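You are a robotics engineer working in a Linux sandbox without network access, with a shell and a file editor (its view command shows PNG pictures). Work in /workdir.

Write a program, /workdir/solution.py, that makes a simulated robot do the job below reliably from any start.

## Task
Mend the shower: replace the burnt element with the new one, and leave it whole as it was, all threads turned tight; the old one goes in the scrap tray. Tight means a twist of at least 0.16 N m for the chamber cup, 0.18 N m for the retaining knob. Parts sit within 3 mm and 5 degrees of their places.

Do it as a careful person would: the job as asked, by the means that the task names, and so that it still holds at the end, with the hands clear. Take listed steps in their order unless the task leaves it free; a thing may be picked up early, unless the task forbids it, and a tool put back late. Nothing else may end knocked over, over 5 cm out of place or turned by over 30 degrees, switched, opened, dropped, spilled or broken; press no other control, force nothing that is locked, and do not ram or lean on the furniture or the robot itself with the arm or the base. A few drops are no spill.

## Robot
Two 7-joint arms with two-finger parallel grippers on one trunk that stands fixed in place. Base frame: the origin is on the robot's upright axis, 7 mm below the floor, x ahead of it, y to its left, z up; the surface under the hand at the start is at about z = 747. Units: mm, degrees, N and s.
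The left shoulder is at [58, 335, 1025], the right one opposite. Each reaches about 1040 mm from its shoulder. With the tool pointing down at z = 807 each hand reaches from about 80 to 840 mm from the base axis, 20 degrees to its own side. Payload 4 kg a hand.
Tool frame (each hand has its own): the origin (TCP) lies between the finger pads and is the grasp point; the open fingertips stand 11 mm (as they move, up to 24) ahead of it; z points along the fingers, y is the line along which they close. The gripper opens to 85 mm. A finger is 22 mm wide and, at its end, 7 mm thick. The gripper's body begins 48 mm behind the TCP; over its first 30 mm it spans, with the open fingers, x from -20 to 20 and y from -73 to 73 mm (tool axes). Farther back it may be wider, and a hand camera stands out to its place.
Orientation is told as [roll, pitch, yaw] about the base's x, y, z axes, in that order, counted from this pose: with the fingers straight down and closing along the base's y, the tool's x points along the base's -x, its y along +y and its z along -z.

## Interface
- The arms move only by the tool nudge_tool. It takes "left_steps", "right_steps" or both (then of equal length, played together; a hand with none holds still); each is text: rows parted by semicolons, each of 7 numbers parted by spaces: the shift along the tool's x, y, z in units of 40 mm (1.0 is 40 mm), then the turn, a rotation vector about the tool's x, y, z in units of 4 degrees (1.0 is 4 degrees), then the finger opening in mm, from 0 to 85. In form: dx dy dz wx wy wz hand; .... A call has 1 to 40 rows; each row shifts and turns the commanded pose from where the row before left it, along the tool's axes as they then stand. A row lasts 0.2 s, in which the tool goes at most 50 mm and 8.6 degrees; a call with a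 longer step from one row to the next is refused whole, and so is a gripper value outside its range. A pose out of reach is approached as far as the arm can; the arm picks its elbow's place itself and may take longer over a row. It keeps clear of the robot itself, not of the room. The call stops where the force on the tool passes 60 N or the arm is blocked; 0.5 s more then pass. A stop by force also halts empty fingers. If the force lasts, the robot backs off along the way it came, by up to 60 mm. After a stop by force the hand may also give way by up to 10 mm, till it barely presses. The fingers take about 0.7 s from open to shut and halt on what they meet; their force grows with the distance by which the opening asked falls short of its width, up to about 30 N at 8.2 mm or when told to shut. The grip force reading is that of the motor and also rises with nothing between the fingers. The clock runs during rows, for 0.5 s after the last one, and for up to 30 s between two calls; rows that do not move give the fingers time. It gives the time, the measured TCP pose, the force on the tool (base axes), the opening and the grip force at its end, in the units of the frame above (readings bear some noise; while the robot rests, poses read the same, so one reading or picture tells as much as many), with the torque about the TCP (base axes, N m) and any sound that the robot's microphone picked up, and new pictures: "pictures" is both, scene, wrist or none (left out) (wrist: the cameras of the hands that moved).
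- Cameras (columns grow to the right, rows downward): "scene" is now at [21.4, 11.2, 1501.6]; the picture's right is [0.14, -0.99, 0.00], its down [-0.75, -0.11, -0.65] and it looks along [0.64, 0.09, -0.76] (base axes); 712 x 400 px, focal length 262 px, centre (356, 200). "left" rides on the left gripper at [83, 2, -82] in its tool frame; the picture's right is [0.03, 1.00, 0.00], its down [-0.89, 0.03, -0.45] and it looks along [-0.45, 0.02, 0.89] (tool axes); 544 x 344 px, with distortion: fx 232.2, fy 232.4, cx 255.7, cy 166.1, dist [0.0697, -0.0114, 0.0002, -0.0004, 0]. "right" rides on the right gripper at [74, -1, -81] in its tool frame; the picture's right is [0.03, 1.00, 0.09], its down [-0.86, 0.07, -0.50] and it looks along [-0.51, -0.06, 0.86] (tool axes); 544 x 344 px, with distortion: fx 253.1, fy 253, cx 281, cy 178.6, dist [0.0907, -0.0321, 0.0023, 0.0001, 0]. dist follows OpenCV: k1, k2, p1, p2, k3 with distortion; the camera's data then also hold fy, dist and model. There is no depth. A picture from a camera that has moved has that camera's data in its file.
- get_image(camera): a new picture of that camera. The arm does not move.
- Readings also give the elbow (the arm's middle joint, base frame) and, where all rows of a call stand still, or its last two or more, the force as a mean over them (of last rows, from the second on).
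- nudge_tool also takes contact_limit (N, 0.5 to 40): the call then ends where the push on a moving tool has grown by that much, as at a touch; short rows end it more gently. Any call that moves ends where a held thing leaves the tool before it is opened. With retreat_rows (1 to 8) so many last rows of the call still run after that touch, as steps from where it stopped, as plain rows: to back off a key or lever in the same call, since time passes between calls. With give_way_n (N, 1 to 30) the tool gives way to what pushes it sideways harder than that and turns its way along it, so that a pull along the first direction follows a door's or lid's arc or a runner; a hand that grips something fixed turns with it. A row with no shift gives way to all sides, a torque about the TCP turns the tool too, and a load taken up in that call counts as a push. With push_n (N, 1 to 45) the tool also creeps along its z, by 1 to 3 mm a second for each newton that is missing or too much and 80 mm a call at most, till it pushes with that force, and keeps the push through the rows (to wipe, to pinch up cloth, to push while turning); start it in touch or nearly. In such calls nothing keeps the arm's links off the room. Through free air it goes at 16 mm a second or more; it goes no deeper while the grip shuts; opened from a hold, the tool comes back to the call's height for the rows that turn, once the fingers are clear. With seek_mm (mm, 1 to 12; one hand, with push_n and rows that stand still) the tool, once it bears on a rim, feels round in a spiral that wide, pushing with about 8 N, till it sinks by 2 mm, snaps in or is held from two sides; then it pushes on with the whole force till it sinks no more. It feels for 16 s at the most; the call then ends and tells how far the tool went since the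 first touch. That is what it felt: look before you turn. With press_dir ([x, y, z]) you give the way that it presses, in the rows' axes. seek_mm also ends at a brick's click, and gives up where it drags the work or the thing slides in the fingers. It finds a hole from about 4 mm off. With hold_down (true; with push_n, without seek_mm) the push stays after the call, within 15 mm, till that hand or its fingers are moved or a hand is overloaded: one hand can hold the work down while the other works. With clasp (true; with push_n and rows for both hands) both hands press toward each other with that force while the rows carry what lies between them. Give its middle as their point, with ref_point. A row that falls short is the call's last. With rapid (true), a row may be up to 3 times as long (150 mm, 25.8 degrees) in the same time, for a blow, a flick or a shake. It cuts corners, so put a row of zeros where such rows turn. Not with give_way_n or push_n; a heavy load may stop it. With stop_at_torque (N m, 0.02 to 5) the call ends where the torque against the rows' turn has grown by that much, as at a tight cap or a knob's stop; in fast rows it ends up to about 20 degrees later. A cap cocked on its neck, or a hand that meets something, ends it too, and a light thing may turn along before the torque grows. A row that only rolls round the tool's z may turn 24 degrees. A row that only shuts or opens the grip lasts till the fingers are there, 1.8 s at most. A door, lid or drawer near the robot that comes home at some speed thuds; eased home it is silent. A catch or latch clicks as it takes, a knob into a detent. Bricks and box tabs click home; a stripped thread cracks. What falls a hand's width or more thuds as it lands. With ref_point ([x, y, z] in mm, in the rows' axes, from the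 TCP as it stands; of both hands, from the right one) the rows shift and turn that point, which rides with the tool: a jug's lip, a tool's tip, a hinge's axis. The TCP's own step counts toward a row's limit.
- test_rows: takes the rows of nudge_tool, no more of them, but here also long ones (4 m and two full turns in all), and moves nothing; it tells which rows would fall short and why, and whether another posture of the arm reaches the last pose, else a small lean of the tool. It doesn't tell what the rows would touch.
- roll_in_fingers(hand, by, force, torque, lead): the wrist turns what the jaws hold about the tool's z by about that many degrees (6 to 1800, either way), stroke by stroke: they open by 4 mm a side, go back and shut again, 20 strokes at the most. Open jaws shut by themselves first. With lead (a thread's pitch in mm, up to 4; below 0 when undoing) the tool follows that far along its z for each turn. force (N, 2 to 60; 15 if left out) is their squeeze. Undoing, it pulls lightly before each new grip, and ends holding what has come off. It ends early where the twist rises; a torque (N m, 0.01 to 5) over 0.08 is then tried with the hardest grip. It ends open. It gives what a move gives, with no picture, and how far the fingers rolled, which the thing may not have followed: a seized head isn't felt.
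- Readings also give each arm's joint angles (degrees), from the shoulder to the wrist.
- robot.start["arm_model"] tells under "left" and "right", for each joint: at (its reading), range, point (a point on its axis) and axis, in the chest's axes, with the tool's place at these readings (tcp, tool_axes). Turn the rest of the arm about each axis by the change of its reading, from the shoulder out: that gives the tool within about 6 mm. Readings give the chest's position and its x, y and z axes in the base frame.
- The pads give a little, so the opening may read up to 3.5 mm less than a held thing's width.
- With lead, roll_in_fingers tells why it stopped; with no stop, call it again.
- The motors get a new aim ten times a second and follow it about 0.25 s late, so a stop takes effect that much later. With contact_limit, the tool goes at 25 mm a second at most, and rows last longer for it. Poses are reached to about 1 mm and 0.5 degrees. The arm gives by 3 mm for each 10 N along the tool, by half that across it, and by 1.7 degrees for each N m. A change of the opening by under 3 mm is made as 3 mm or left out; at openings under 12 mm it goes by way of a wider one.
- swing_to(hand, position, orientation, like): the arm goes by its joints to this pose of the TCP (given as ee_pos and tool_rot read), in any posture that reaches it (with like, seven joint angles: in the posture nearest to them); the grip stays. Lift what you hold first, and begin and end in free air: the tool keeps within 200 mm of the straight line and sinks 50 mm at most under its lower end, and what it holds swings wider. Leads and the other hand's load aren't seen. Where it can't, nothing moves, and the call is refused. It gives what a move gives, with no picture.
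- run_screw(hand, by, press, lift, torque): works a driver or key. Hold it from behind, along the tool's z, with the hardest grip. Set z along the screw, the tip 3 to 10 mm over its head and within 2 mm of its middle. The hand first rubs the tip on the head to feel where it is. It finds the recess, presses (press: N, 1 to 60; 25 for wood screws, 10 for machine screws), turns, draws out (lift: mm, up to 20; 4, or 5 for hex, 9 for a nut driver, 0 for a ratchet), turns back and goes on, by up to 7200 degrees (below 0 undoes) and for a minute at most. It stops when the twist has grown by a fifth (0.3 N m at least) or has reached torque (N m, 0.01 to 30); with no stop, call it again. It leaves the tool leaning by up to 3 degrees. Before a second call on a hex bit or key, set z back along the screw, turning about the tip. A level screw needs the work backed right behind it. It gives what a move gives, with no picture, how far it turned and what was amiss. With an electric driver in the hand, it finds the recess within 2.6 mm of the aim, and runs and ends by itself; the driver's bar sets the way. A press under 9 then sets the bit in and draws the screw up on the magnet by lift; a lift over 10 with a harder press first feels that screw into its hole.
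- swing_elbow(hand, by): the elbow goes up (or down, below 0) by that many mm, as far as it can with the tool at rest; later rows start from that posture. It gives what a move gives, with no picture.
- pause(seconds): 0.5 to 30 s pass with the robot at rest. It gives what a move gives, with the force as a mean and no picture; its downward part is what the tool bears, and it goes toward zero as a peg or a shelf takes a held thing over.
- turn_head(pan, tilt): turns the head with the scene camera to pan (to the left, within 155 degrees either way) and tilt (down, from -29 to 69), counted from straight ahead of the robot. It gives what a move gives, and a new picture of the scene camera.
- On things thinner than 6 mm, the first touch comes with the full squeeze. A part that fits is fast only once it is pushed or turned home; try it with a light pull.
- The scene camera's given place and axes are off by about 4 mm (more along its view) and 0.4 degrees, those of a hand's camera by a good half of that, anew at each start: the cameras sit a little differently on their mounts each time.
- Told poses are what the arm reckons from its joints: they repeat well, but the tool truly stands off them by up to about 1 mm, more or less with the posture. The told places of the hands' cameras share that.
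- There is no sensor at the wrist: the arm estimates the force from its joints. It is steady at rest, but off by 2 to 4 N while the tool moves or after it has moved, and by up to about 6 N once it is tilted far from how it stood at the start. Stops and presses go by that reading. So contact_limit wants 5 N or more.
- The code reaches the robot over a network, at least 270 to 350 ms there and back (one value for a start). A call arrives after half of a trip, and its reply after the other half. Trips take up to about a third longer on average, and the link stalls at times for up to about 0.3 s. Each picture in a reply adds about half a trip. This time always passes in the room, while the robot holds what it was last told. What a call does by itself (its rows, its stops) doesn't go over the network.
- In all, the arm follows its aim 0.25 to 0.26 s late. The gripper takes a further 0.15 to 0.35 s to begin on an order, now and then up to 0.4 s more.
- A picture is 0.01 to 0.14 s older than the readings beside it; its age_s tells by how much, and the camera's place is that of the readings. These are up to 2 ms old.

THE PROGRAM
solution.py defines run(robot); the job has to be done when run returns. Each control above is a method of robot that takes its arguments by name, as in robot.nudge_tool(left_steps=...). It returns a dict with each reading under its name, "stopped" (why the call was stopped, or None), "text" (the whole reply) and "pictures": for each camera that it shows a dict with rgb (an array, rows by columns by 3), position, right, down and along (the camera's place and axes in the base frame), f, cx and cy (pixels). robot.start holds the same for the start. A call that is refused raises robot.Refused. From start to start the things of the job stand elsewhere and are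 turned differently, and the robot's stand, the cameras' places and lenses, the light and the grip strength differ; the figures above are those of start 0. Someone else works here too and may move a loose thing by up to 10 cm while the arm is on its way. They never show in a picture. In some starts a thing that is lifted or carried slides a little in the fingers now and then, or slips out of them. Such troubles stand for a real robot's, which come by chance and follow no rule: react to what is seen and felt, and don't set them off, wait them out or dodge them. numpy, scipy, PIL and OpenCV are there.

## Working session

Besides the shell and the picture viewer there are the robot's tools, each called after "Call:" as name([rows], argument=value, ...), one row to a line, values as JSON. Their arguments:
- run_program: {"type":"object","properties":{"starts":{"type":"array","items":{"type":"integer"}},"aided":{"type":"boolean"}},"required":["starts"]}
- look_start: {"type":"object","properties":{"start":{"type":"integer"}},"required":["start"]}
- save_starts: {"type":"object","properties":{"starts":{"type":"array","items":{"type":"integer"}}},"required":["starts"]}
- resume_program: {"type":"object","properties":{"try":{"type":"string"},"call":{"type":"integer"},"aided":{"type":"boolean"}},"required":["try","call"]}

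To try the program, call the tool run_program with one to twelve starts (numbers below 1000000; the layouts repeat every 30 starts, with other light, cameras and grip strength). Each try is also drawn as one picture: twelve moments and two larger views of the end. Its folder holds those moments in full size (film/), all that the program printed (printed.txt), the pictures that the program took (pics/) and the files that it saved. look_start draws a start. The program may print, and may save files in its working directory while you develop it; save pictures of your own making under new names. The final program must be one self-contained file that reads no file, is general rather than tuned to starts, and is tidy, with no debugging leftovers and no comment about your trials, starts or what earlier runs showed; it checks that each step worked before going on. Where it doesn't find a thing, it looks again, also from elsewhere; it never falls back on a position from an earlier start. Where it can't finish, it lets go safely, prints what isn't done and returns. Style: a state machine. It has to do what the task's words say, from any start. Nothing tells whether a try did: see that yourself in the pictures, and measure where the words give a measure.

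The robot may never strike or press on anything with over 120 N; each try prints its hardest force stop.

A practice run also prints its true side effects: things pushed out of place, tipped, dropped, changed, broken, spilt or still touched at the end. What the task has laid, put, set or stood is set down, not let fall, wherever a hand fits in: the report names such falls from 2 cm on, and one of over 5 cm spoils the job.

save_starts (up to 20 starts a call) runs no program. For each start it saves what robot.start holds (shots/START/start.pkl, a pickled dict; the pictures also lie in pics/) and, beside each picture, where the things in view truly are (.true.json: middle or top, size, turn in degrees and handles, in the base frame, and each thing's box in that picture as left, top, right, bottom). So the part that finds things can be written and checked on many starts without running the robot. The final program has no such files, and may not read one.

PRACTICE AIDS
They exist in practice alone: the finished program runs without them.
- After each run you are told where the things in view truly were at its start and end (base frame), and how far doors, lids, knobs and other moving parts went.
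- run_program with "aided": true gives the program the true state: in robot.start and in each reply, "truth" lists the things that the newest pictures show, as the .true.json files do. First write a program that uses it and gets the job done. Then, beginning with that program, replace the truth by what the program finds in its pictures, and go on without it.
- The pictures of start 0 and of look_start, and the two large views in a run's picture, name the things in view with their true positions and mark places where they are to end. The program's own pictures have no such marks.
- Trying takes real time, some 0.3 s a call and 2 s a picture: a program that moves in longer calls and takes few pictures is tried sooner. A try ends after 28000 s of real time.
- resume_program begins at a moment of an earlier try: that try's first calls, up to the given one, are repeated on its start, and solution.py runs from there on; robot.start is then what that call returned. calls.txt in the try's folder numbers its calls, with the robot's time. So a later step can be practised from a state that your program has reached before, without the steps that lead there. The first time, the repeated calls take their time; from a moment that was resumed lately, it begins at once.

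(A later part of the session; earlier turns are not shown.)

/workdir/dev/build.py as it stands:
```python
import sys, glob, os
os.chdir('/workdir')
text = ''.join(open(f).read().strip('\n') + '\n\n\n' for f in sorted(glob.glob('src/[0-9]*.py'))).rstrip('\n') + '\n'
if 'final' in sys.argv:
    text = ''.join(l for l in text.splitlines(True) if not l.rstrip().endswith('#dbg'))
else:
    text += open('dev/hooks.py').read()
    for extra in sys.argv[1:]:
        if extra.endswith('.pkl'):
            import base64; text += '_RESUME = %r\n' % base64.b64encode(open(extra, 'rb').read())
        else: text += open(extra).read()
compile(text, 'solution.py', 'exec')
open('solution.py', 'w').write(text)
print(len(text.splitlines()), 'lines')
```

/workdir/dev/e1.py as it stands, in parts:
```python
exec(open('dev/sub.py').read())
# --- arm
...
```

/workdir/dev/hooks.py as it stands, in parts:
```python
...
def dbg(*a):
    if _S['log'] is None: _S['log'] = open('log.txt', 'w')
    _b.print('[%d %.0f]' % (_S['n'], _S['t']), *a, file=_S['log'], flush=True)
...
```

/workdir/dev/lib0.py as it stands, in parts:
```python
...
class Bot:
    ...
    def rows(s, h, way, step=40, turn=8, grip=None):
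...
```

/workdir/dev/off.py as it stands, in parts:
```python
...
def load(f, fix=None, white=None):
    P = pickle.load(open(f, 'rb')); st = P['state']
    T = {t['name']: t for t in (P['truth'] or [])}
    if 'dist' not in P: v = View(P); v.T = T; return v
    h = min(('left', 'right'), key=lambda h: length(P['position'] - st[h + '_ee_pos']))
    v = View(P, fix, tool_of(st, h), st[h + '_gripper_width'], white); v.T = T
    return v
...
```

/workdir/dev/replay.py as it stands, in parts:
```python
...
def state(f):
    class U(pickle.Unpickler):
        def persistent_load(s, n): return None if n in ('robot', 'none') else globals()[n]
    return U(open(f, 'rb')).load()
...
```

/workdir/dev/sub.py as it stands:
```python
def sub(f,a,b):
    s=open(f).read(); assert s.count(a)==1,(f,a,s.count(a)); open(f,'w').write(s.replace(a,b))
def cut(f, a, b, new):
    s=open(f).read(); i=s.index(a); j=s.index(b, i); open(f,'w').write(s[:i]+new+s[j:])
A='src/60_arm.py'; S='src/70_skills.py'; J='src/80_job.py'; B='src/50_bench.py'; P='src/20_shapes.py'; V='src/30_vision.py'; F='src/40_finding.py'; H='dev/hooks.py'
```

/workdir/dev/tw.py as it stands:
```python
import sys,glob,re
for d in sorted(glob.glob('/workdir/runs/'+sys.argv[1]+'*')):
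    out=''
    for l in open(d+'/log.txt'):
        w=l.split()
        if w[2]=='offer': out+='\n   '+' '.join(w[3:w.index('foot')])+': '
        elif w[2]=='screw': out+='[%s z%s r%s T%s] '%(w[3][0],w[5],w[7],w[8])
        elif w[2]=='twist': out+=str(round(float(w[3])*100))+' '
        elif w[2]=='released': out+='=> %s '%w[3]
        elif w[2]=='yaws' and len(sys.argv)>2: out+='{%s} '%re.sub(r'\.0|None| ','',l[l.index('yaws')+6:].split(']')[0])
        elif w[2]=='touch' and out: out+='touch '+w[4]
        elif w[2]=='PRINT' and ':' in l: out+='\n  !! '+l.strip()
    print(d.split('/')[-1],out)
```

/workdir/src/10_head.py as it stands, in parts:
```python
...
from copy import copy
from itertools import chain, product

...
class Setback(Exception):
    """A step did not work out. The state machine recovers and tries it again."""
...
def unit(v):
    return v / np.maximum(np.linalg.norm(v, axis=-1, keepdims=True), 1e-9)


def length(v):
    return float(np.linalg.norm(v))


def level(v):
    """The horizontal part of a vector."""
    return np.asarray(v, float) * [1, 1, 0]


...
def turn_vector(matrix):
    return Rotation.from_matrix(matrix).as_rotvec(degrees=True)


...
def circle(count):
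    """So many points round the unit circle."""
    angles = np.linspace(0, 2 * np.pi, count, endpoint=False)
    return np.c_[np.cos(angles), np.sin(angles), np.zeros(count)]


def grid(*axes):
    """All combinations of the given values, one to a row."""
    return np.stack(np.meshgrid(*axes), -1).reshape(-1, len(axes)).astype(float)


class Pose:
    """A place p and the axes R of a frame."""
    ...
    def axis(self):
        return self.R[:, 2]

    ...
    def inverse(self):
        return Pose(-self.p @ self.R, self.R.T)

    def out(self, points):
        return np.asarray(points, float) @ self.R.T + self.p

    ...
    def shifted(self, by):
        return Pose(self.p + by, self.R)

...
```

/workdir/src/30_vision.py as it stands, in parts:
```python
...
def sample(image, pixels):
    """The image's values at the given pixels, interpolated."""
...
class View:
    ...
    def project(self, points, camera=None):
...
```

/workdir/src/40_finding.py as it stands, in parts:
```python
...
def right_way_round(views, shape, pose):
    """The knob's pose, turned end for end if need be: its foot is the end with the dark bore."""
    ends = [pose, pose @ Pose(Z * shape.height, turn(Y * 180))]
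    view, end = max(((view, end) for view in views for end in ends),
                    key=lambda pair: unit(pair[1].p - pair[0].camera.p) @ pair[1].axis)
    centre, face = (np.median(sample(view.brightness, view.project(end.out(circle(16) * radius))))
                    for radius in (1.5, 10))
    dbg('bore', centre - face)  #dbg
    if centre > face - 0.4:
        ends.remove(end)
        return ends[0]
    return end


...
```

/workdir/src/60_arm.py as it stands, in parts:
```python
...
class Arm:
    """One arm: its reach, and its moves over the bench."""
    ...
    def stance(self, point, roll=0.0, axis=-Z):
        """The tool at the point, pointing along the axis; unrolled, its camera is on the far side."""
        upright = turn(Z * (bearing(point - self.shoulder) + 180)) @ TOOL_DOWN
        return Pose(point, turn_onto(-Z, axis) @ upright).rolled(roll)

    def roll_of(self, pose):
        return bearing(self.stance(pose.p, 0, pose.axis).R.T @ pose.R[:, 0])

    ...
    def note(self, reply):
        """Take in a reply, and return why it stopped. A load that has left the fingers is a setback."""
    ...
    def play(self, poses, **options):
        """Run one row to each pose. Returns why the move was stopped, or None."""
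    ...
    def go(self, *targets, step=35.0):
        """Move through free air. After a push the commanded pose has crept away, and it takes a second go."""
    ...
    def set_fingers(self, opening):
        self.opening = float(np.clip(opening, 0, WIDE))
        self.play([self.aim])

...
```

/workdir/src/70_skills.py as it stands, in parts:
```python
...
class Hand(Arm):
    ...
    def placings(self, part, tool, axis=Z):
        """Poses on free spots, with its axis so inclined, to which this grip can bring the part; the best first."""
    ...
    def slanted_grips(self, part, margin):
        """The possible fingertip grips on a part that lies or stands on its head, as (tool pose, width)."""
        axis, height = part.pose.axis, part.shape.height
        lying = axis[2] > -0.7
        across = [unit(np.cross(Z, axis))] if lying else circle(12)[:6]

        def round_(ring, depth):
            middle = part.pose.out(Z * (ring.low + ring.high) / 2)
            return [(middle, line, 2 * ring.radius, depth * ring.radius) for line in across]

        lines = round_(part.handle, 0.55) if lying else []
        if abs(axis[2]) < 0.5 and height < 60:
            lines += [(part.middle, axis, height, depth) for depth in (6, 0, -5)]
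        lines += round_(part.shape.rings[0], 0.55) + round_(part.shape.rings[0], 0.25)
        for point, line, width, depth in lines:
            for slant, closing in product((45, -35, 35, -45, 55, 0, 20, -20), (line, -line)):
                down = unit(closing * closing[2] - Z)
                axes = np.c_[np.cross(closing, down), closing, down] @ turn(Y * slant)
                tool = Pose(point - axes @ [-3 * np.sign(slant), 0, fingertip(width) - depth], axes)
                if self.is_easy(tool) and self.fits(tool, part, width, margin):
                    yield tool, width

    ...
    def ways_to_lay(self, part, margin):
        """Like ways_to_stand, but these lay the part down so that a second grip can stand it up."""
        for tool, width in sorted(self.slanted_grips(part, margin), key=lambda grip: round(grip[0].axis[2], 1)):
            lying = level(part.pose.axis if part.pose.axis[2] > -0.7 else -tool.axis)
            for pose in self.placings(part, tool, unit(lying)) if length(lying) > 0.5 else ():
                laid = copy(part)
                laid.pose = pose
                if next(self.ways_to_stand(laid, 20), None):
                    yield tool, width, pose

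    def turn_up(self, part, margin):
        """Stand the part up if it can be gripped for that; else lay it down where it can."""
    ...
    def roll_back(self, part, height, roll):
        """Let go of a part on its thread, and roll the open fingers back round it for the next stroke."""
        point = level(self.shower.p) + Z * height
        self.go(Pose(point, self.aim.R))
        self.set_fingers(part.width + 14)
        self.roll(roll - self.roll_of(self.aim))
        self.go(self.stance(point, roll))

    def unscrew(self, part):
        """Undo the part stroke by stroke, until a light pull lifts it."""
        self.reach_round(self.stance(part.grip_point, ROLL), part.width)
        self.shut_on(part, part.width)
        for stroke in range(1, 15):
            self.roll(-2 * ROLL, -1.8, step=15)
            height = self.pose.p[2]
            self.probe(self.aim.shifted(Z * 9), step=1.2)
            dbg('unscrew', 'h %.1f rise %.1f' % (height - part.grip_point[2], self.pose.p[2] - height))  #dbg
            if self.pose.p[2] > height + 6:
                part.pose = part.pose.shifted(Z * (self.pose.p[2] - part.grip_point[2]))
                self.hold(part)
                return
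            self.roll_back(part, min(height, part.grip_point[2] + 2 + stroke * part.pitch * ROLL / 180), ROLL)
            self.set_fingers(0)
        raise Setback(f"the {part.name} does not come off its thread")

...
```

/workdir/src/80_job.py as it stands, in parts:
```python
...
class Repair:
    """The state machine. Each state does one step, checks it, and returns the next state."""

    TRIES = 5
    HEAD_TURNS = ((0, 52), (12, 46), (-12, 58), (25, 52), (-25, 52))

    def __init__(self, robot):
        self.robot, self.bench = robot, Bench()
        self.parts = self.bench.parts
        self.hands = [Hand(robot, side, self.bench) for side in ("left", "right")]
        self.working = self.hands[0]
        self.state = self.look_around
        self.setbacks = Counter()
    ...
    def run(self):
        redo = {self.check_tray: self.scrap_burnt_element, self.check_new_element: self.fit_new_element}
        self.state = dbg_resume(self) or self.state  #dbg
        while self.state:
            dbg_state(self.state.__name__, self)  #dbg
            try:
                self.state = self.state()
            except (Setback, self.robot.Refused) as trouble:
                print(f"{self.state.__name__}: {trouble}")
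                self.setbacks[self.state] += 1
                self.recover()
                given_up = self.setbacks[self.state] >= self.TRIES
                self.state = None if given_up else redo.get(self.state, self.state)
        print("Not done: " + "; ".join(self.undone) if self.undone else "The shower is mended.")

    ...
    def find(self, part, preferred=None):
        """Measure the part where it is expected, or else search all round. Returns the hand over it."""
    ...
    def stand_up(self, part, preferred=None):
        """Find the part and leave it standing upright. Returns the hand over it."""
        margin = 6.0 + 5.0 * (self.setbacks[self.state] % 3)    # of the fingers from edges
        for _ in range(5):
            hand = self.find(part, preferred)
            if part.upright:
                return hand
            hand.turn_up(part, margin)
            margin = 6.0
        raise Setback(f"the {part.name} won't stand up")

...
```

```bash
cd /workdir && python3 - <<'EOF'
exec(open('dev/sub.py').read())
cut(S,'        def round_(ring, depth):','        for point, line, width, depth in lines:','''        def round_(ring, share, depth):
            point = part.pose.out(Z * (ring.low + share * (ring.high - ring.low)))
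            return [(point, line, 2 * ring.radius, depth * ring.radius) for line in across]

        foot = part.shape.rings[0]
        if lying:
            end_to_end = [(part.middle, axis, height, depth) for depth in (6, 0, -5) if height < 60 and abs(axis[2]) < 0.5]
            lines = round_(part.handle, 0.5, 0.55) + end_to_end + round_(foot, 0.5, 0.55) + round_(part.handle, 0.7, 0.35)
        else:
            lines = round_(foot, 0.5, 0.55) + round_(foot, 0.3, 0.25)
''')
sub(S,'(45, -35, 35, -45, 55, 0, 20, -20)','(45, -35, 35, -45, 0, 20, -20)')
sub(S,'''            for pose in self.placings(part, tool, unit(lying)) if length(lying) > 0.5 else ():
''','''            if length(lying) < 0.5:
                continue
            for pose in islice(self.placings(part, tool, unit(lying)), 24):
''')
sub('src/10_head.py','chain, product','chain, islice, product')
EOF
python3 dev/build.py; OMP_NUM_THREADS=1 timeout 550 python3 dev/tg2.py
```

```text
1744 lines
('cup', 'lie', 1, 'NONE') 4
('cup', 'lie', 1, 'ok') 61
('cup', 'lie', 2, 'ok') 51
('cup', 'lie', 3, 'ok') 4
('knob', 'inv', 1, 'NONE') 1
('knob', 'inv', 2, 'ok') 29
('knob', 'lie', 1, 'NONE') 5
('knob', 'lie', 1, 'ok') 29
('knob', 'lie', 2, 'ok') 54
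('knob', 'lie', 3, 'ok') 2
('new element', 'inv', 2, 'ok') 30
('new element', 'lie', 1, 'NONE') 4
('new element', 'lie', 1, 'ok') 33
('new element', 'lie', 2, 'ok') 50
('new element', 'lie', 3, 'ok') 3
time mean 1.1 max 6.5
('knob', 'lie') (0, ['NONE'], array([ 105., -108.,    0.]))
('cup', 'lie') (2, ['NONE'], array([ 126., -117.,    0.]))
('cup', 'lie') (2, ['NONE'], array([ -56., -124.,    0.]))
('new element', 'lie') (6, ['NONE'], array([-87., -60.,   0.]))
('new element', 'lie') (6, ['NONE'], array([126.,  61.,   0.]))
('knob', 'inv') (6, ['NONE'], array([129.,  23.,   0.]))
('new element', 'lie') (8, ['NONE'], array([126., -83.,   0.]))
('cup', 'lie') (10, ['NONE'], array([125., 114.,   0.]))
('knob', 'lie') (14, ['NONE'], array([126.,  62.,   0.]))
('knob', 'lie') (16, ['NONE'], array([126., 137.,   0.]))
('new element', 'lie') (20, ['NONE'], array([-149.,  -16.,  -11.]))
('knob', 'lie') (20, ['NONE'], array([ 13., -89.,   0.]))
('cup', 'lie') (22, ['NONE'], array([  58., -123.,    0.]))
('knob', 'lie') (24, ['NONE'], array([ 86., 129.,   0.]))
```

```bash
cd /workdir && python3 - <<'EOF'
exec(open('dev/sub.py').read())
cut(J,'        margin = 6.0 + 5.0','        raise Setback(f"the {part.name} won','''        hand, margin = preferred, self.MARGINS[self.setbacks[self.state]]
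        for _ in range(5):
            hand = self.find(part, hand)
            if part.upright:
                return hand
            hand.turn_up(part, margin)
            margin = self.MARGINS[0]
''')
sub(J,'''    HEAD_TURNS =''','''    MARGINS = (6, 11, 2, 16, 2)     # of the fingers from edges when they pick a part up, try by try
    HEAD_TURNS =''')
cut(F,'    centre, face = (np.median','    dbg(','''    middle = end.out(grid(np.arange(-3, 4), np.arange(-3, 4), [0]))
    centre = np.percentile(sample(view.brightness, view.project(middle)), 10)
    face = np.median(sample(view.brightness, view.project(end.out(circle(16) * 10))))
''')
sub(F,'face - 0.4:','face - 0.3:')
EOF
python3 dev/build.py; sed -n '30,60p' dev/tg.py; OMP_NUM_THREADS=1 timeout 550 python3 dev/tg.py | cut -c1-200
```

```text
1746 lines
    if 'new element' not in T: print(n,'no truth'); continue
    e=T['new element']; part=b.parts['new element']=Part('new element',job.scale,None)
    def put(c,yaw):
        c=np.array(c,float); c[2]=b.mat.top-11*(b.mat.gap(c)>0)
        part.pose=part.shape.resting(turn(Z*yaw)@turn(Y*(90-part.shape.taper)),c)
    put(e['centre'],e['yaw']-90); t0=time.time(); r=plan(job,part); dt=time.time()-t0
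    out=[]
    for i in range(12):
        put(np.array(e['centre'])+heading(rng.uniform(0,360))*(rng.uniform(30,100) if i>3 else 0),rng.uniform(0,360))
        pts=part.pose.out(part.shape.rims())
        if (pts[:,2]-b.heights(pts,0,part)).min()<-1: continue
        tot+=1
        if plan(job,part)=='NONE': bad+=1; out.append(((part.middle-b.shower.p).round()[:2], round(bearing(part.pose.axis)), round(length(level(part.middle-job.hands[1].shoulder)))))
    print(n,r,'%.1fs'%dt,out)
  print(bad,tot)
0 w30 slant0 0.4s []
1 w24 slant0 1.8s []
2 w29 slant0 0.5s []
3 w31 slant0 0.2s []
4 w44 slant5 0.4s [(array([-103.,  -55.]), -146, 531)]
5 w27 slant0 0.3s []
6 w28 slant45 0.0s []
7 w45 slant5 0.2s []
8 w31 slant35 0.0s []
9 w45 slant5 2.4s []
10 w27 slant45 0.0s []
11 w29 slant0 1.6s []
12 w28 slant0 0.7s []
13 w29 slant0 0.3s []
14 w27 slant45 0.0s []
15 w30 slant0 1.5s []
16 w28 slant0 0.3s []
17 w28 slant0 0.3s []
18 w44 slant5 2.2s []
19 w27 slant35 0.0s [(array([ 143., -213.]), 99, 734)]
20 w28 slant0 0.2s []
21 w30 slant0 0.5s []
22 w30 slant0 0.3s []
23 w30 slant35 0.0s []
24 w30 slant45 0.0s []
25 w28 slant0 0.3s []
26 w48 slant5 0.9s []
27 w30 slant35 0.0s []
28 w23 slant0 1.8s []
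29 w29 slant0 1.9s []
2 325
```

```bash
cd /workdir && python3 dev/build.py runs/029_start129/state_183.pkl
```

```text
1747 lines
```

Call:
resume_program(try="029_start129", call=567, aided=true)

```text
start 129: the program ran to its end; ended at 1909 s after 274 calls; force stops 0; side effects: none; picture: runs/030_start129/film.png
truly, at the start (base frame, mm): spray plate middle [636.0, -45.0, 839.0], turned -76.0 degrees; new element middle [484.0, -208.0, 744.0], turned 166.0 degrees; retaining knob middle [636.0, -45.0, 873.0], turned -76.0 degrees; scrap tray top [706.0, 186.0, 746.0], turned 85.0 degrees; clamped shower body middle [656.0, -40.0, 781.0], turned -76.0 degrees; scrap tray middle [706.0, 186.0, 753.0], turned 85.0 degrees
truly, at the end (base frame, mm): spray plate middle [637.0, -45.0, 839.0], turned -92.0 degrees; retaining knob middle [636.0, -45.0, 873.0], turned 79.0 degrees; burnt element middle [706.0, 185.0, 769.0], turned -106.0 degrees; scrap tray top [706.0, 186.0, 746.0], turned 85.0 degrees
close_shower: the knob slipped out of the fingers
close_shower: the right arm fell short of its aim
close_shower: the knob slipped out of the fingers
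close_shower: the knob slipped out of the fingers
close_shower: the right arm fell short of its aim
Not done: leave the shower closed and tight
t=1909 calls=274
```

```bash
cd /workdir && dev/l 030 | grep -e bore -e turn_up -e PRINT -e set_down -e ' hold' | cut -c1-180 | head -30; python3 dev/tw.py 030
```

```text
[9 1270] bore -1.5113816
[9 1270] turn_up width 31 tool axis [ 0.    0.57 -0.82] x [ 0.   -0.82 -0.57] goal [-0.5   0.87 -0.  ] [ -9.  54.   0.  86. -44.  55. -51.]
[16 1293] hold knob T: off(tool) [ 0.24 -0.58  1.17] tilt 90/90
[19 1300] set_down knob dz -0.5
[26 1316] bore -0.64978033
[26 1316] turn_up width 31 tool axis [ 0.36 -0.61 -0.71] x [ 0.36 -0.61  0.71] goal [ 0. -0.  1.] [  38.   55.    0.   95.   59.   55. -143.]
[33 1333] hold knob T: off(tool) [0.03 0.2  0.95] tilt 3/0
[35 1336] PRINT close_shower: the knob slipped out of the fingers
[46 1360] bore -0.012060121
[57 1384] hold knob T: off(tool) [-0.46 -0.14 -2.24] tilt 0/0
[106 1501] PRINT close_shower: the right arm fell short of its aim
[161 1646] PRINT close_shower: the knob slipped out of the fingers
[172 1671] bore -0.5172806
[172 1671] turn_up width 31 tool axis [ 0.46 -0.54 -0.71] x [ 0.46 -0.54  0.71] goal [-0. -0.  1.] [  28.   56.    0.   93.   71.   47. -136.]
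[179 1689] hold knob T: off(tool) [ 0.44 -0.28 -1.49] tilt 2/0
[182 1696] set_down knob dz -0.3
[189 1709] bore -0.012235321
[199 1728] PRINT close_shower: the knob slipped out of the fingers
[210 1755] bore -0.014730513
[221 1779] hold knob T: off(tool) [-0.02  0.23 -1.11] tilt 0/0
[268 1894] PRINT close_shower: the right arm fell short of its aim
[274 1909] PRINT Not done: leave the shower closed and tight
030_start129 
  !! [35 1336] PRINT close_shower: the knob slipped out of the fingers
   knob over 20.0: 
   sought knob over 4.5: [F z4.9 r150 T0.06] [F z3.0 r150 T-0.02] [F z1.2 r150 T0.04] [F z-0.2 r150 T0.08] [F z-1.1 r150 T-0.01] [F z-2.0 r150 T0.23] 
  !! [106 1501] PRINT close_shower: the right arm fell short of its aim
  !! [161 1646] PRINT close_shower: the knob slipped out of the fingers
  !! [199 1728] PRINT close_shower: the knob slipped out of the fingers
   knob over 5.1: [F z4.8 r150 T0.05] [F z2.9 r150 T-0.06] [F z1.1 r150 T0.12] [F z-0.4 r150 T-0.05] [F z-1.5 r150 T0.06] [T z-1.6 r149 T-0.24] 
  !! [268 1894] PRINT close_shower: the right arm fell short of its aim
  !! [274 1909] PRINT Not done: leave the shower closed and tight
```

```bash
cd /workdir && dev/l 030 92 108 | cut -c1-210; dev/l 030 33 35| cut -c1-250;  dev/l 030 158 161| cut -c1-250; dev/l 030 198 199| cut -c1-250
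```

```text
[92 1470]   . nudge r 1  p [636.6, -45.8, 885.5] r [0.0, 0.2, -3.7] F [2.9, -0.5, 1.4] Tz -0.08 w 30.4 18.9 j [7, 68, -69, 49, 60, 90, 124] 
[93 1477]   . nudge r 26 {'stop_at_torque': 0.35} p [636.4, -45.1, 884.6] r [0.2, -0.1, 56.1] F [1.0, 0.7, 4.2] Tz -0.01 w 30.4 18.8 j [19, 55, -20, 50, 16, 76, -158] 
[93 1477] screw False z -1.1 roll 150 -0.01 [1.  0.7 4.2]
[94 1478]   . nudge r 1  p [636.3, -45.1, 884.6] r [0.2, -0.1, 56.3] F [2.2, 1.4, 1.1] Tz -0.06 w 30.4 18.4 j [19, 55, -20, 50, 16, 76, -158] 
[94 1478]    track [-0.01  0.15 -2.58] [0.19 0.07 0.02]
[95 1479]   . nudge r 1  p [636.3, -45.1, 884.5] r [0.2, -0.1, 56.3] F [2.4, 1.7, 0.6] Tz -0.03 w 45.6 0.1 j [19, 55, -20, 50, 16, 76, -158] 
[96 1485]   . nudge r 14  p [636.5, -45.0, 884.4] r [-0.2, -0.1, -3.4] F [1.7, 1.4, -1.0] Tz 0.01 w 45.6 0.0 j [7, 68, -70, 50, 61, 90, 124] 
[97 1486]   . nudge r 1  p [636.8, -45.1, 884.3] r [-0.3, -0.2, -3.7] F [1.5, 1.2, -0.8] Tz 0.07 w 45.6 0.0 j [7, 68, -70, 50, 61, 90, 124] 
[97 1486]    track [ 0.49  0.15 -2.88] [-0.31 -0.18  0.01]
[98 1486]   . get_image {'camera': 'right'}
[98 1486] yaws [-50.0, -92.0, None, -76.0] [[860.0, 888.0], None]
[99 1488]   . nudge r 1  p [636.8, -45.4, 884.5] r [-0.3, -0.2, -3.7] F [1.5, 0.9, -0.6] Tz 0.04 w 31.6 25.9 j [7, 68, -70, 50, 61, 90, 124] 
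[100 1494]   . nudge r 26 {'stop_at_torque': 0.35} p [636.2, -44.9, 883.7] r [-0.1, -0.1, 56.6] F [1.9, 2.0, 2.1] Tz 0.23 w 31.6 25.3 j [18, 56, -23, 51, 20, 77, -159] 
[100 1494] screw False z -2.0 roll 150 0.23 [1.9 2.  2.1]
[101 1496]   . nudge r 1  p [636.2, -44.9, 883.7] r [-0.1, -0.1, 56.6] F [2.9, 3.4, -0.1] Tz 0.17 w 31.6 25.3 j [18, 56, -23, 51, 20, 76, -159] 
[102 1496]   . nudge r 1  p [636.2, -45.0, 883.7] r [-0.1, -0.1, 56.6] F [2.8, 3.3, -0.1] Tz 0.15 w 31.6 25.3 j [18, 56, -23, 51, 20, 76, -159] 
[102 1496]    track [-0.11  0.25 -3.48] [ 0.09 -0.1   0.31]
[103 1498]   . nudge r 1  p [636.2, -45.0, 883.7] r [-0.1, -0.1, 56.5] F [4.3, 4.1, -4.3] Tz 0.26 w 31.6 25.2 j [18, 56, -23, 51, 20, 76, -160] 
[104 1499]   . nudge r 1  p [636.2, -45.0, 883.7] r [-0.1, 0.0, 56.4] F [4.1, 4.0, -4.0] Tz 0.22 w 31.6 26.1 j [18, 56, -23, 51, 20, 76, -160] 
[104 1499]    track [-0.11  0.25 -3.48] [ 0.01 -0.05  0.11]
[105 1500]   . nudge r 1  p [636.2, -45.0, 883.8] r [-0.1, 0.0, 56.4] F [5.7, 4.9, -9.3] Tz 0.2 w 31.6 25.6 j [18, 56, -23, 51, 20, 76, -160] 
[106 1501]   . nudge r 1  p [636.2, -45.0, 883.8] r [-0.1, 0.0, 56.4] F [5.7, 5.0, -9.4] Tz 0.18 w 31.6 25.6 j [18, 56, -23, 51, 19, 76, -160] 
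[106 1501]    track [-0.11  0.25 -3.38] [ 0.01 -0.05  0.11]
[106 1501] PRINT close_shower: the right arm fell short of its aim
[107 1503]   . nudge r 1  p [636.2, -45.0, 883.6] r [0.0, 0.0, 56.4] F [0.8, 0.4, 0.0] Tz -0.02 w 51.7 0.1 j [18, 56, -23, 51, 19, 77, -160] 
[108 1504]   . nudge r 3  p [636.4, -45.9, 927.1] r [0.0, 0.0, 55.9] F [2.9, 0.4, 2.1] Tz -0.17 w 51.7 0.0 j [18, 54, -22, 46, 18, 83, -159] 
[33 1333]   . get_image {'camera': 'right'}
[33 1333] hold knob T: off(tool) [0.03 0.2  0.95] tilt 3/0
[34 1334]   . nudge r 1  p [595.4, -300.9, 797.4] r [-0.3, -45.1, 90.9] F [2.7, -0.6, -1.0] Tz 0.44 w 30.8 40.0 j [-1, 62, 36, 80, -69, 88, -30] 
[34 1334]    track [-0.63 -0.88  0.45] [ 0.1  -0.18  0.02]
[35 1336]   . nudge r 21 {'contact_limit': 6.0} p [595.5, -301.0, 789.5] r [-0.2, -45.3, 90.8] F [2.6, -0.3, -1.7] Tz 0.45 w 0.0 28.0 j [-1, 63, 35, 80, -70, 88, -30] stopped in row 5 (right hand): the held thing left the tool; the commanded pose is 
[35 1336] PRINT close_shower: the knob slipped out of the fingers
[158 1638]   . nudge r 8 {'contact_limit': 6.0} p [636.2, -44.9, 903.6] r [0.2, 0.2, -3.3] F [1.1, -0.8, -0.1] Tz -0.13 w 30.4 39.5 j [10, 62, -54, 48, 45, 86, 130] 
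[158 1638] unscrew h 8.8 rise 9.1
[159 1638]   . get_image {'camera': 'right'}
[159 1638] base knob T: off(tool) [0.11 0.16 1.84] tilt 1/0
[160 1642]   . nudge r 15 {'contact_limit': 12.0} p [636.3, -44.8, 948.7] r [0.2, 0.2, -3.3] F [2.5, 0.1, -0.9] Tz -0.15 w 30.4 40.2 j [11, 60, -54, 42, 44, 92, 133] 
[161 1646]   . nudge r 13  p [596.6, -225.4, 845.8] r [0.1, 0.5, -18.2] F [0.6, 0.4, 0.5] Tz 0.01 w 0.0 23.8 j [-15, 54, -52, 80, 44, 67, 120] stopped in row 12 (right hand): the held thing left the tool; the commanded pose is now the measured one he
[161 1646] PRINT close_shower: the knob slipped out of the fingers
[198 1724]   . get_image {'camera': 'right'}
[198 1724] base knob T: off(tool) [ 0.13 -0.84 -0.86] tilt 0/0
[199 1728]   . nudge r 30  p [607.2, -220.7, 934.3] r [-0.1, 0.1, -95.0] F [2.5, -1.4, 1.8] Tz -0.02 w 0.0 32.1 j [-18, 57, -72, 70, 53, 87, 39] stopped in row 15 (right hand): the held thing left the tool; the commanded pose is now the measured one 
[199 1728] PRINT close_shower: the knob slipped out of the fingers
```

```bash
cd /workdir && dev/l 030 58 92 | grep -v -e yaws -e get_image | sed -E 's/ r \[[^]]*\]//; s/ j \[[^]]*\]//; s/  \. nudge r//' | cut -c1-130
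```

```text
[58 1386]  1  p [636.4, -45.1, 936.3] F [3.6, -1.3, 1.1] Tz -0.04 w 30.8 40.1 
[58 1386]    track [0.23 0.17 1.04] [-0.11 -0.09 -0.19]
[59 1390]  27 {'contact_limit': 6.0} p [636.1, -45.1, 907.2] F [3.0, -1.3, 0.1] Tz 0.01 w 30.8 39.8 CONTACT
[60 1392]  13 {'contact_limit': 6.0} p [635.9, -44.9, 907.2] F [3.3, -1.2, 0.5] Tz -0.01 w 30.8 39.8 CONTACT
[60 1392] offer knob over 20.0 foot off [-0.23  0.26  0.  ]
[61 1395]  8 {'push_n': 8, 'press_dir': [0.00016372223931736217, -0.001581117140524277, 0.9999987366310106], 'seek_mm': 5} p [635.
[61 1395] offer sought knob over 4.5 foot off [-0.32 -0.33  0.  ]
[62 1397]  5 {'contact_limit': 6.0} p [635.9, -45.6, 891.7] F [2.6, -0.5, 1.1] Tz 0.07 w 30.8 40.1 CONTACT
[63 1398]  5 {'contact_limit': 6.0} p [635.9, -45.7, 891.8] F [2.8, -0.2, 1.1] Tz 0.08 w 30.8 39.6 CONTACT
[64 1400]  1  p [635.9, -45.7, 891.7] F [3.0, -0.3, 0.7] Tz 0.08 w 30.8 20.9 
[65 1406]  26 {'stop_at_torque': 0.35} p [635.9, -45.3, 890.6] F [0.3, -0.1, 4.4] Tz 0.06 w 30.4 21.1 
[65 1406] screw False z 4.9 roll 150 0.06 [ 0.3 -0.1  4.4]
[66 1407]  1  p [636.0, -45.3, 890.6] F [-1.6, -0.4, 4.2] Tz 0.01 w 30.4 20.3 
[66 1407]    track [-0.31 -0.05 -0.16] [-0.27  0.02 -0.18]
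[67 1409]  1  p [636.0, -45.3, 890.6] F [1.3, 0.8, 0.9] Tz 0.05 w 45.6 0.1 
[68 1414]  14  p [636.8, -45.3, 890.1] F [1.2, -0.7, 0.6] Tz -0.08 w 45.6 0.1 
[69 1416]  1  p [636.5, -44.9, 889.6] F [1.4, -0.7, 0.0] Tz -0.05 w 45.6 0.0 
[69 1416]    track [ 0.19  0.35 -1.16] [-0.01 -0.1   0.01]
[71 1417]  1  p [636.5, -45.6, 889.8] F [1.7, -1.8, 0.3] Tz -0.06 w 30.0 19.4 
[72 1423]  25 {'stop_at_torque': 0.35} p [636.3, -44.7, 888.7] F [-0.1, -2.7, 4.0] Tz -0.02 w 30.0 18.5 
[72 1423] screw False z 3.0 roll 150 -0.02 [-0.1 -2.7  4. ]
[73 1424]  1  p [636.4, -44.7, 888.7] F [0.4, -2.3, 3.5] Tz -0.04 w 30.0 18.6 
[73 1424]    track [ 0.09  0.55 -1.02] [ 0.08 -0.04  0.21]
[74 1426]  1  p [636.3, -45.6, 887.3] F [1.9, -1.1, 0.9] Tz 0.1 w 45.6 0.1 
[75 1431]  14  p [637.2, -45.7, 888.4] F [1.9, -1.2, 0.9] Tz 0.01 w 45.6 0.0 
[76 1432]  1  p [636.7, -45.5, 888.2] F [1.8, -1.4, 1.1] Tz -0.03 w 45.6 0.1 
[76 1432]    track [ 0.39 -0.25 -1.52] [-0.   -0.    0.01]
[78 1434]  1  p [636.7, -45.6, 888.3] F [1.7, -1.3, 1.2] Tz 0.0 w 31.6 25.7 
[79 1441]  26 {'stop_at_torque': 0.35} p [636.4, -44.8, 886.9] F [2.3, 0.6, 3.2] Tz 0.04 w 31.6 26.1 
[79 1441] screw False z 1.2 roll 150 0.04 [2.3 0.6 3.2]
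[80 1442]  1  p [636.4, -44.8, 886.9] F [3.0, 1.8, 2.6] Tz 0.0 w 31.6 25.4 
[80 1442]    track [ 0.09  0.45 -1.77] [ 0.08 -0.06  0.12]
[81 1443]  1  p [636.2, -45.7, 886.1] F [3.3, -0.6, -0.2] Tz -0.15 w 45.6 0.1 
[82 1449]  14  p [636.5, -45.9, 886.5] F [2.8, -1.0, 1.1] Tz -0.08 w 45.6 0.0 
[83 1450]  1  p [636.4, -45.3, 886.5] F [2.8, -0.7, 0.9] Tz -0.05 w 45.6 0.0 
[83 1450]    track [ 0.09 -0.05 -2.17] [-0.1   0.01  0.21]
[85 1453]  1  p [636.5, -45.6, 886.6] F [3.0, -0.8, 0.7] Tz -0.05 w 30.8 23.2 
[86 1459]  26 {'stop_at_torque': 0.35} p [636.3, -44.7, 885.5] F [0.4, 1.1, 3.4] Tz 0.08 w 30.4 22.0 
[86 1459] screw False z -0.2 roll 150 0.08 [0.4 1.1 3.4]
[87 1460]  1  p [636.3, -44.8, 885.4] F [0.8, 2.5, 3.7] Tz 0.01 w 30.4 22.4 
[87 1460]    track [-0.01  0.45 -2.23] [0.08 0.08 0.01]
[88 1461]  1  p [636.1, -45.6, 884.7] F [0.2, 0.0, 1.9] Tz -0.02 w 45.6 0.1 
[89 1467]  14  p [636.6, -45.7, 885.0] F [3.3, 0.0, 1.4] Tz 0.01 w 45.6 0.1 
[90 1468]  1  p [636.7, -45.6, 885.6] F [3.0, -0.4, 1.4] Tz -0.08 w 45.6 0.0 
[90 1468]    track [ 0.39 -0.35 -2.03] [0.01 0.2  0.01]
[92 1470]  1  p [636.6, -45.8, 885.5] F [2.9, -0.5, 1.4] Tz -0.08 w 30.4 18.9 
```

```bash
cd /workdir && python3 - <<'EOF'
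exec(open('dev/sub.py').read())
cut(S,'''        point = level(self.shower.p) + Z * height
        self.go(Pose(point''','    def unscrew','''        self.set_fingers(part.width + 14)
        self.aim = self.aim.shifted(Z * (self.pose.p[2] - self.aim.p[2]))
        point = level(self.shower.p) + Z * height
        self.play([self.stance(point, rolled) for rolled in np.linspace(self.roll_of(self.aim), roll, 15)])

''')
sub(S,'''            self.roll_back(part, min(height,''','''            self.play([self.aim.shifted(Z * (height - self.pose.p[2]))])
            self.roll_back(part, min(height,''')
sub(J,'TRIES = 5','TRIES = 8     # of a state, in a row')
sub(J,'MARGINS = (6, 11, 2, 16, 2) ','MARGINS = (6, 6, 11, 2) ')
sub(J,'self.MARGINS[self.setbacks[self.state]]','self.MARGINS[self.setbacks[self.state] % len(self.MARGINS)]')
sub(J,'''                self.state = self.state()
''','''                following = self.state()
                self.setbacks[self.state], self.state = 0, following
''')
EOF
cat > dev/x_drop.py <<'EOF'

_play = Arm.play
_D = dict(rng=None, n=0)
def _dplay(self, poses, **options):
    if _D['rng'] is None: _D['rng'] = np.random.default_rng(int(abs(self.robot.start['left_ee_pos'][0] * 1000 + self.robot.start['right_ee_pos'][1] * 10)))
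    rng = _D['rng']
    if self.load and not options and len(poses) > 5 and _D['n'] < 3 and rng.random() < {'cover': .6, 'plate': .5, 'cup': .5, 'knob': .3, 'burnt element': .4}.get(self.load.name, .2):
        _D['n'] += 1
        k = rng.integers(1, len(poses)); rows, last = [], self.aim
        for i, pose in enumerate((poses[:k + 2] + [poses[min(k + 1, len(poses) - 1)]] * 3)[:40]):
            step, last = last.inverse() @ pose, pose
            rows.append(' '.join('%.5f' % x for x in [*step.p / 40, *turn_vector(step.R) / 4, 0 if i < k - 2 else min(85, self.width + 10)]))
        self.robot.nudge_tool(**{self.side + '_steps': '; '.join(rows)})
        reply = dict(self.robot.nudge_tool(**{self.side + '_steps': '0 0 0 0 0 0 0'}))
        reply['stopped'] = 'the held thing left the tool'
        dbg('PRINT forced: drop', self.load.name, 'at', (last @ self.held).p - self.shower.p)
        return self.note(reply)
    return _play(self, poses, **options)
Arm.play = _dplay
def dbg_yaw(h): pass
def dbg_hold(h): pass
EOF
sed -i '/self.first_sight = /d; /dbg(.base., part.name/d' src/70_skills.py; python3 dev/build.py dev/x_drop.py
```

```text
1766 lines
```

Call:
run_program(starts=[130,131,132,133,134,135,136,137,138,139], aided=true)

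```text
start 130: the program ran to its end; ended at 789 s after 300 calls; force stops 0; side effects: none; picture: runs/031_start130/film.png
truly, at the start (base frame, mm): spray plate middle [642.0, -81.0, 853.0], turned -70.0 degrees; new element middle [598.0, -318.0, 773.0], turned -169.0 degrees; retaining knob middle [642.0, -81.0, 885.0], turned -70.0 degrees; scrap tray top [764.0, 147.0, 764.0], turned 34.0 degrees; clamped shower body middle [661.0, -74.0, 797.0], turned -70.0 degrees
truly, at the end (base frame, mm): spray plate middle [642.0, -80.0, 853.0], turned -67.0 degrees; new element middle [603.0, -261.0, 782.0], turned -111.0 degrees; chamber cup middle [642.0, -81.0, 856.0], turned -67.0 degrees; retaining knob middle [352.0, -7.0, 763.0], turned 134.0 degrees; scrap tray top [764.0, 147.0, 764.0], turned 34.0 degrees
open_shower: the knob slipped out of the fingers
open_shower: the knob is nowhere to be seen
open_shower: the knob is nowhere to be seen
open_shower: the knob is nowhere to be seen
open_shower: the knob is nowhere to be seen
open_shower: the knob is nowhere to be seen
open_shower: the knob is nowhere to be seen
open_shower: the knob is nowhere to be seen
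Not done: take the burnt element out and put it in the scrap tray; fit the new element; leave the shower closed and tight
t=789 calls=300

start 131: the program ran to its end; ended at 741 s after 280 calls; force stops 0; side effects: none; picture: runs/031_start131/film.png
truly, at the start (base frame, mm): spray plate middle [656.0, -22.0, 846.0], turned -83.0 degrees; new element middle [664.0, -204.0, 762.0], turned -154.0 degrees; retaining knob middle [656.0, -22.0, 879.0], turned -83.0 degrees; scrap tray top [788.0, 213.0, 752.0], turned 95.0 degrees
truly, at the end (base frame, mm): spray plate middle [656.0, -21.0, 846.0], turned 170.0 degrees; retaining knob middle [656.0, -21.0, 879.0], turned 162.0 degrees; burnt element middle [790.0, 212.0, 775.0], turned -4.0 degrees; scrap tray top [788.0, 213.0, 752.0], turned 95.0 degrees
stand_new_element: the new element slipped out of the fingers
stand_new_element: the new element slipped out of the fingers
open_shower: the knob slipped out of the fingers
open_shower: the cover slipped out of the fingers
The cover took a twist of 0.60 N m.
The shower is mended.
t=741 calls=280

start 132: the program ran to its end; ended at 1290 s after 491 calls; force stops 0; side effects: none; picture: runs/031_start132/film.png
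truly, at the start (base frame, mm): spray plate middle [624.0, 31.0, 844.0], turned -77.0 degrees; new element middle [573.0, -208.0, 761.0], turned -82.0 degrees; retaining knob middle [624.0, 31.0, 877.0], turned -77.0 degrees; scrap tray top [725.0, 265.0, 752.0], turned -130.0 degrees; clamped shower body middle [644.0, 35.0, 786.0], turned -77.0 degrees
truly, at the end (base frame, mm): spray plate middle [624.0, 31.0, 844.0], turned -74.0 degrees; retaining knob middle [625.0, 31.0, 877.0], turned -11.0 degrees; burnt element middle [725.0, 265.0, 774.0], turned 166.0 degrees; scrap tray top [725.0, 265.0, 752.0], turned -130.0 degrees; scrap tray middle [725.0, 265.0, 759.0], turned -130.0 degrees
open_shower: the knob slipped out of the fingers
open_shower: the knob slipped out of the fingers
open_shower: the knob slipped out of the fingers
The cup took a twist of 1.08 N m.
The knob took a twist of 0.64 N m.
The shower is mended.
t=1290 calls=491

start 133: the program ran to its end; ended at 1119 s after 444 calls; force stops 0; side effects: none; picture: runs/031_start133/film.png
truly, at the start (base frame, mm): spray plate middle [680.0, -33.0, 859.0], turned -95.0 degrees; new element middle [733.0, -178.0, 775.0], turned -122.0 degrees; retaining knob middle [680.0, -33.0, 893.0], turned -95.0 degrees; scrap tray top [777.0, 211.0, 765.0], turned -176.0 degrees; clamped shower body middle [701.0, -35.0, 801.0], turned -95.0 degrees
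truly, at the end (base frame, mm): spray plate middle [440.0, 67.0, 770.0], turned -73.0 degrees; new element middle [601.0, -192.0, 785.0], turned -96.0 degrees; chamber cup middle [666.0, -66.0, 854.0], turned 63.0 degrees; retaining knob middle [603.0, -291.0, 776.0], turned 54.0 degrees; burnt element middle [654.0, -17.0, 841.0], turned -124.0 degrees; scrap tray top [777.0, 211.0, 765.0], turned -176.0 degrees
open_shower: the cup slipped out of the fingers
open_shower: the cup is nowhere to be seen
open_shower: the cup is nowhere to be seen
open_shower: the cup is nowhere to be seen
scrap_burnt_element: something is in the way of the fingers
scrap_burnt_element: the burnt element lies where it can't be gripped
scrap_burnt_element: the burnt element lies where it can't be gripped
scrap_burnt_element: the burnt element lies where it can't be gripped
scrap_burnt_element: the burnt element lies where it can't be gripped
scrap_burnt_element: the burnt element lies where it can't be gripped
scrap_burnt_element: the burnt element lies where it can't be gripped
scrap_burnt_element: the burnt element lies where it can't be gripped
Not done: take the burnt element out and put it in the scrap tray; fit the new element; leave the shower closed and tight
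t=1119 calls=444

start 134: the program ran to its end; ended at 2392 s after 1034 calls; force stops 0; side effects: none; picture: runs/031_start134/film.png
truly, at the start (base frame, mm): spray plate middle [629.0, 70.0, 848.0], turned -102.0 degrees; new element middle [598.0, -82.0, 769.0], turned -10.0 degrees; retaining knob middle [629.0, 70.0, 880.0], turned -102.0 degrees; scrap tray top [737.0, 274.0, 760.0], turned -11.0 degrees; clamped shower body middle [649.0, 66.0, 792.0], turned -102.0 degrees; scrap tray middle [737.0, 274.0, 767.0], turned -11.0 degrees
truly, at the end (base frame, mm): spray plate middle [450.0, -63.0, 769.0], turned -111.0 degrees; chamber cup middle [630.0, 70.0, 851.0], turned 50.0 degrees; retaining knob middle [570.0, 250.0, 769.0], turned 155.0 degrees; burnt element middle [736.0, 275.0, 781.0], turned 50.0 degrees; scrap tray top [737.0, 274.0, 760.0], turned -11.0 degrees; scrap tray middle [737.0, 274.0, 767.0], turned -11.0 degrees
open_shower: the plate slipped out of the fingers
open_shower: the cup slipped out of the fingers
open_shower: the cup slipped out of the fingers
The cup took a twist of 1.06 N m.
close_shower: the plate is nowhere to be seen
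close_shower: the plate is nowhere to be seen
close_shower: the plate is nowhere to be seen
close_shower: the plate is nowhere to be seen
close_shower: the plate is nowhere to be seen
close_shower: the plate is nowhere to be seen
close_shower: the plate is nowhere to be seen
close_shower: the plate is nowhere to be seen
Not done: leave the shower closed and tight
t=2392 calls=1034

start 135: the program ran to its end; ended at 775 s after 311 calls; force stops 0; side effects: none; picture: runs/031_start135/film.png
truly, at the start (base frame, mm): spray plate middle [602.0, 10.0, 849.0], turned -80.0 degrees; new element middle [649.0, -226.0, 760.0], turned -87.0 degrees; retaining knob middle [602.0, 10.0, 885.0], turned -80.0 degrees; scrap tray top [729.0, 215.0, 750.0], turned 78.0 degrees
truly, at the end (base frame, mm): spray plate middle [602.0, 11.0, 849.0], turned -145.0 degrees; retaining knob middle [602.0, 10.0, 885.0], turned -150.0 degrees; burnt element middle [728.0, 214.0, 774.0], turned 25.0 degrees; scrap tray top [729.0, 215.0, 750.0], turned 78.0 degrees
open_shower: the cover slipped out of the fingers
scrap_burnt_element: the burnt element slipped out of the fingers
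scrap_burnt_element: the burnt element slipped out of the fingers
The cover took a twist of 0.38 N m.
The shower is mended.
t=774 calls=311

start 136: the program ran to its end; ended at 1346 s after 529 calls; force stops 0; side effects: none; picture: runs/031_start136/film.png
truly, at the start (base frame, mm): spray plate middle [628.0, -26.0, 839.0], turned -79.0 degrees; new element middle [700.0, -160.0, 758.0], turned -129.0 degrees; retaining knob middle [628.0, -26.0, 872.0], turned -79.0 degrees; scrap tray top [760.0, 223.0, 749.0], turned -62.0 degrees
truly, at the end (base frame, mm): spray plate middle [629.0, -26.0, 839.0], turned -129.0 degrees; retaining knob middle [628.0, -26.0, 872.0], turned -149.0 degrees; burnt element middle [760.0, 223.0, 771.0], turned 141.0 degrees; scrap tray top [760.0, 223.0, 749.0], turned -62.0 degrees
open_shower: the knob slipped out of the fingers
open_shower: the plate slipped out of the fingers
scrap_burnt_element: the burnt element slipped out of the fingers
scrap_burnt_element: the burnt element lies where it can't be gripped
scrap_burnt_element: the burnt element lies where it can't be gripped
The cup took a twist of 0.53 N m.
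close_shower: the knob slipped out of the fingers
close_shower: the knob slipped out of the fingers
The knob took a twist of 0.47 N m.
The shower is mended.
t=1346 calls=529

start 137: the program ran to its end; ended at 882 s after 341 calls; force stops 0; side effects: none; picture: runs/031_start137/film.png
truly, at the start (base frame, mm): spray plate middle [618.0, 35.0, 851.0], turned -104.0 degrees; new element middle [571.0, -217.0, 768.0], turned -46.0 degrees; retaining knob middle [618.0, 35.0, 885.0], turned -104.0 degrees; scrap tray top [696.0, 266.0, 759.0], turned -40.0 degrees; clamped shower body middle [638.0, 30.0, 793.0], turned -104.0 degrees
truly, at the end (base frame, mm): spray plate middle [419.0, -87.0, 763.0], turned -114.0 degrees; new element middle [618.0, 34.0, 838.0], turned 138.0 degrees; chamber cup middle [605.0, 188.0, 780.0], turned 176.0 degrees; retaining knob middle [553.0, 197.0, 769.0], turned -136.0 degrees; burnt element middle [696.0, 266.0, 782.0], turned -149.0 degrees; scrap tray top [696.0, 266.0, 759.0], turned -40.0 degrees; scrap tray middle [696.0, 266.0, 766.0], turned -40.0 degrees
stand_new_element: the new element slipped out of the fingers
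close_shower: the cup slipped out of the fingers
close_shower: the cup lies where it can't be gripped
close_shower: the cup lies where it can't be gripped
close_shower: the cup lies where it can't be gripped
close_shower: the cup lies where it can't be gripped
close_shower: the cup lies where it can't be gripped
close_shower: the cup lies where it can't be gripped
close_shower: the cup lies where it can't be gripped
Not done: leave the shower closed and tight
t=882 calls=341

start 138: the program ran to its end; ended at 1275 s after 495 calls; force stops 0; side effects: none; picture: runs/031_start138/film.png
truly, at the start (base frame, mm): spray plate middle [618.0, -36.0, 855.0], turned -82.0 degrees; new element middle [470.0, -203.0, 762.0], turned 179.0 degrees; retaining knob middle [618.0, -36.0, 888.0], turned -82.0 degrees; scrap tray top [737.0, 215.0, 765.0], turned 103.0 degrees; clamped shower body middle [638.0, -33.0, 798.0], turned -82.0 degrees
truly, at the end (base frame, mm): spray plate middle [618.0, -37.0, 855.0], turned 177.0 degrees; chamber cup middle [618.0, -36.0, 859.0], turned -122.0 degrees; retaining knob middle [618.0, -36.0, 888.0], turned -115.0 degrees; burnt element middle [737.0, 215.0, 787.0], turned 158.0 degrees; scrap tray top [738.0, 215.0, 765.0], turned 103.0 degrees
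open_shower: the knob slipped out of the fingers
open_shower: the cup slipped out of the fingers
open_shower: the cup slipped out of the fingers
The cup took a twist of 0.60 N m.
close_shower: the knob slipped out of the fingers
The knob took a twist of 0.51 N m.
The shower is mended.
t=1274 calls=495

start 139: the program ran to its end; ended at 2022 s after 879 calls; force stops 0; side effects: none; picture: runs/031_start139/film.png
truly, at the start (base frame, mm): spray plate middle [646.0, -33.0, 837.0], turned -110.0 degrees; new element middle [718.0, -204.0, 758.0], turned -143.0 degrees; retaining knob middle [646.0, -33.0, 869.0], turned -110.0 degrees; scrap tray top [790.0, 202.0, 749.0], turned -103.0 degrees; clamped shower body middle [664.0, -39.0, 782.0], turned -110.0 degrees
truly, at the end (base frame, mm): spray plate middle [508.0, 27.0, 759.0], turned -160.0 degrees; new element middle [586.0, -193.0, 767.0], turned -98.0 degrees; chamber cup middle [646.0, -33.0, 842.0], turned -171.0 degrees; retaining knob middle [607.0, -294.0, 758.0], turned -15.0 degrees; scrap tray top [790.0, 202.0, 749.0], turned -103.0 degrees
open_shower: the knob slipped out of the fingers
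open_shower: the plate slipped out of the fingers
open_shower: the plate is nowhere to be seen
open_shower: the plate is nowhere to be seen
open_shower: the plate is nowhere to be seen
open_shower: the plate is nowhere to be seen
open_shower: the plate is nowhere to be seen
open_shower: the plate is nowhere to be seen
open_shower: the plate is nowhere to be seen
Not done: take the burnt element out and put it in the scrap tray; fit the new element; leave the shower closed and tight
t=2022 calls=879
```

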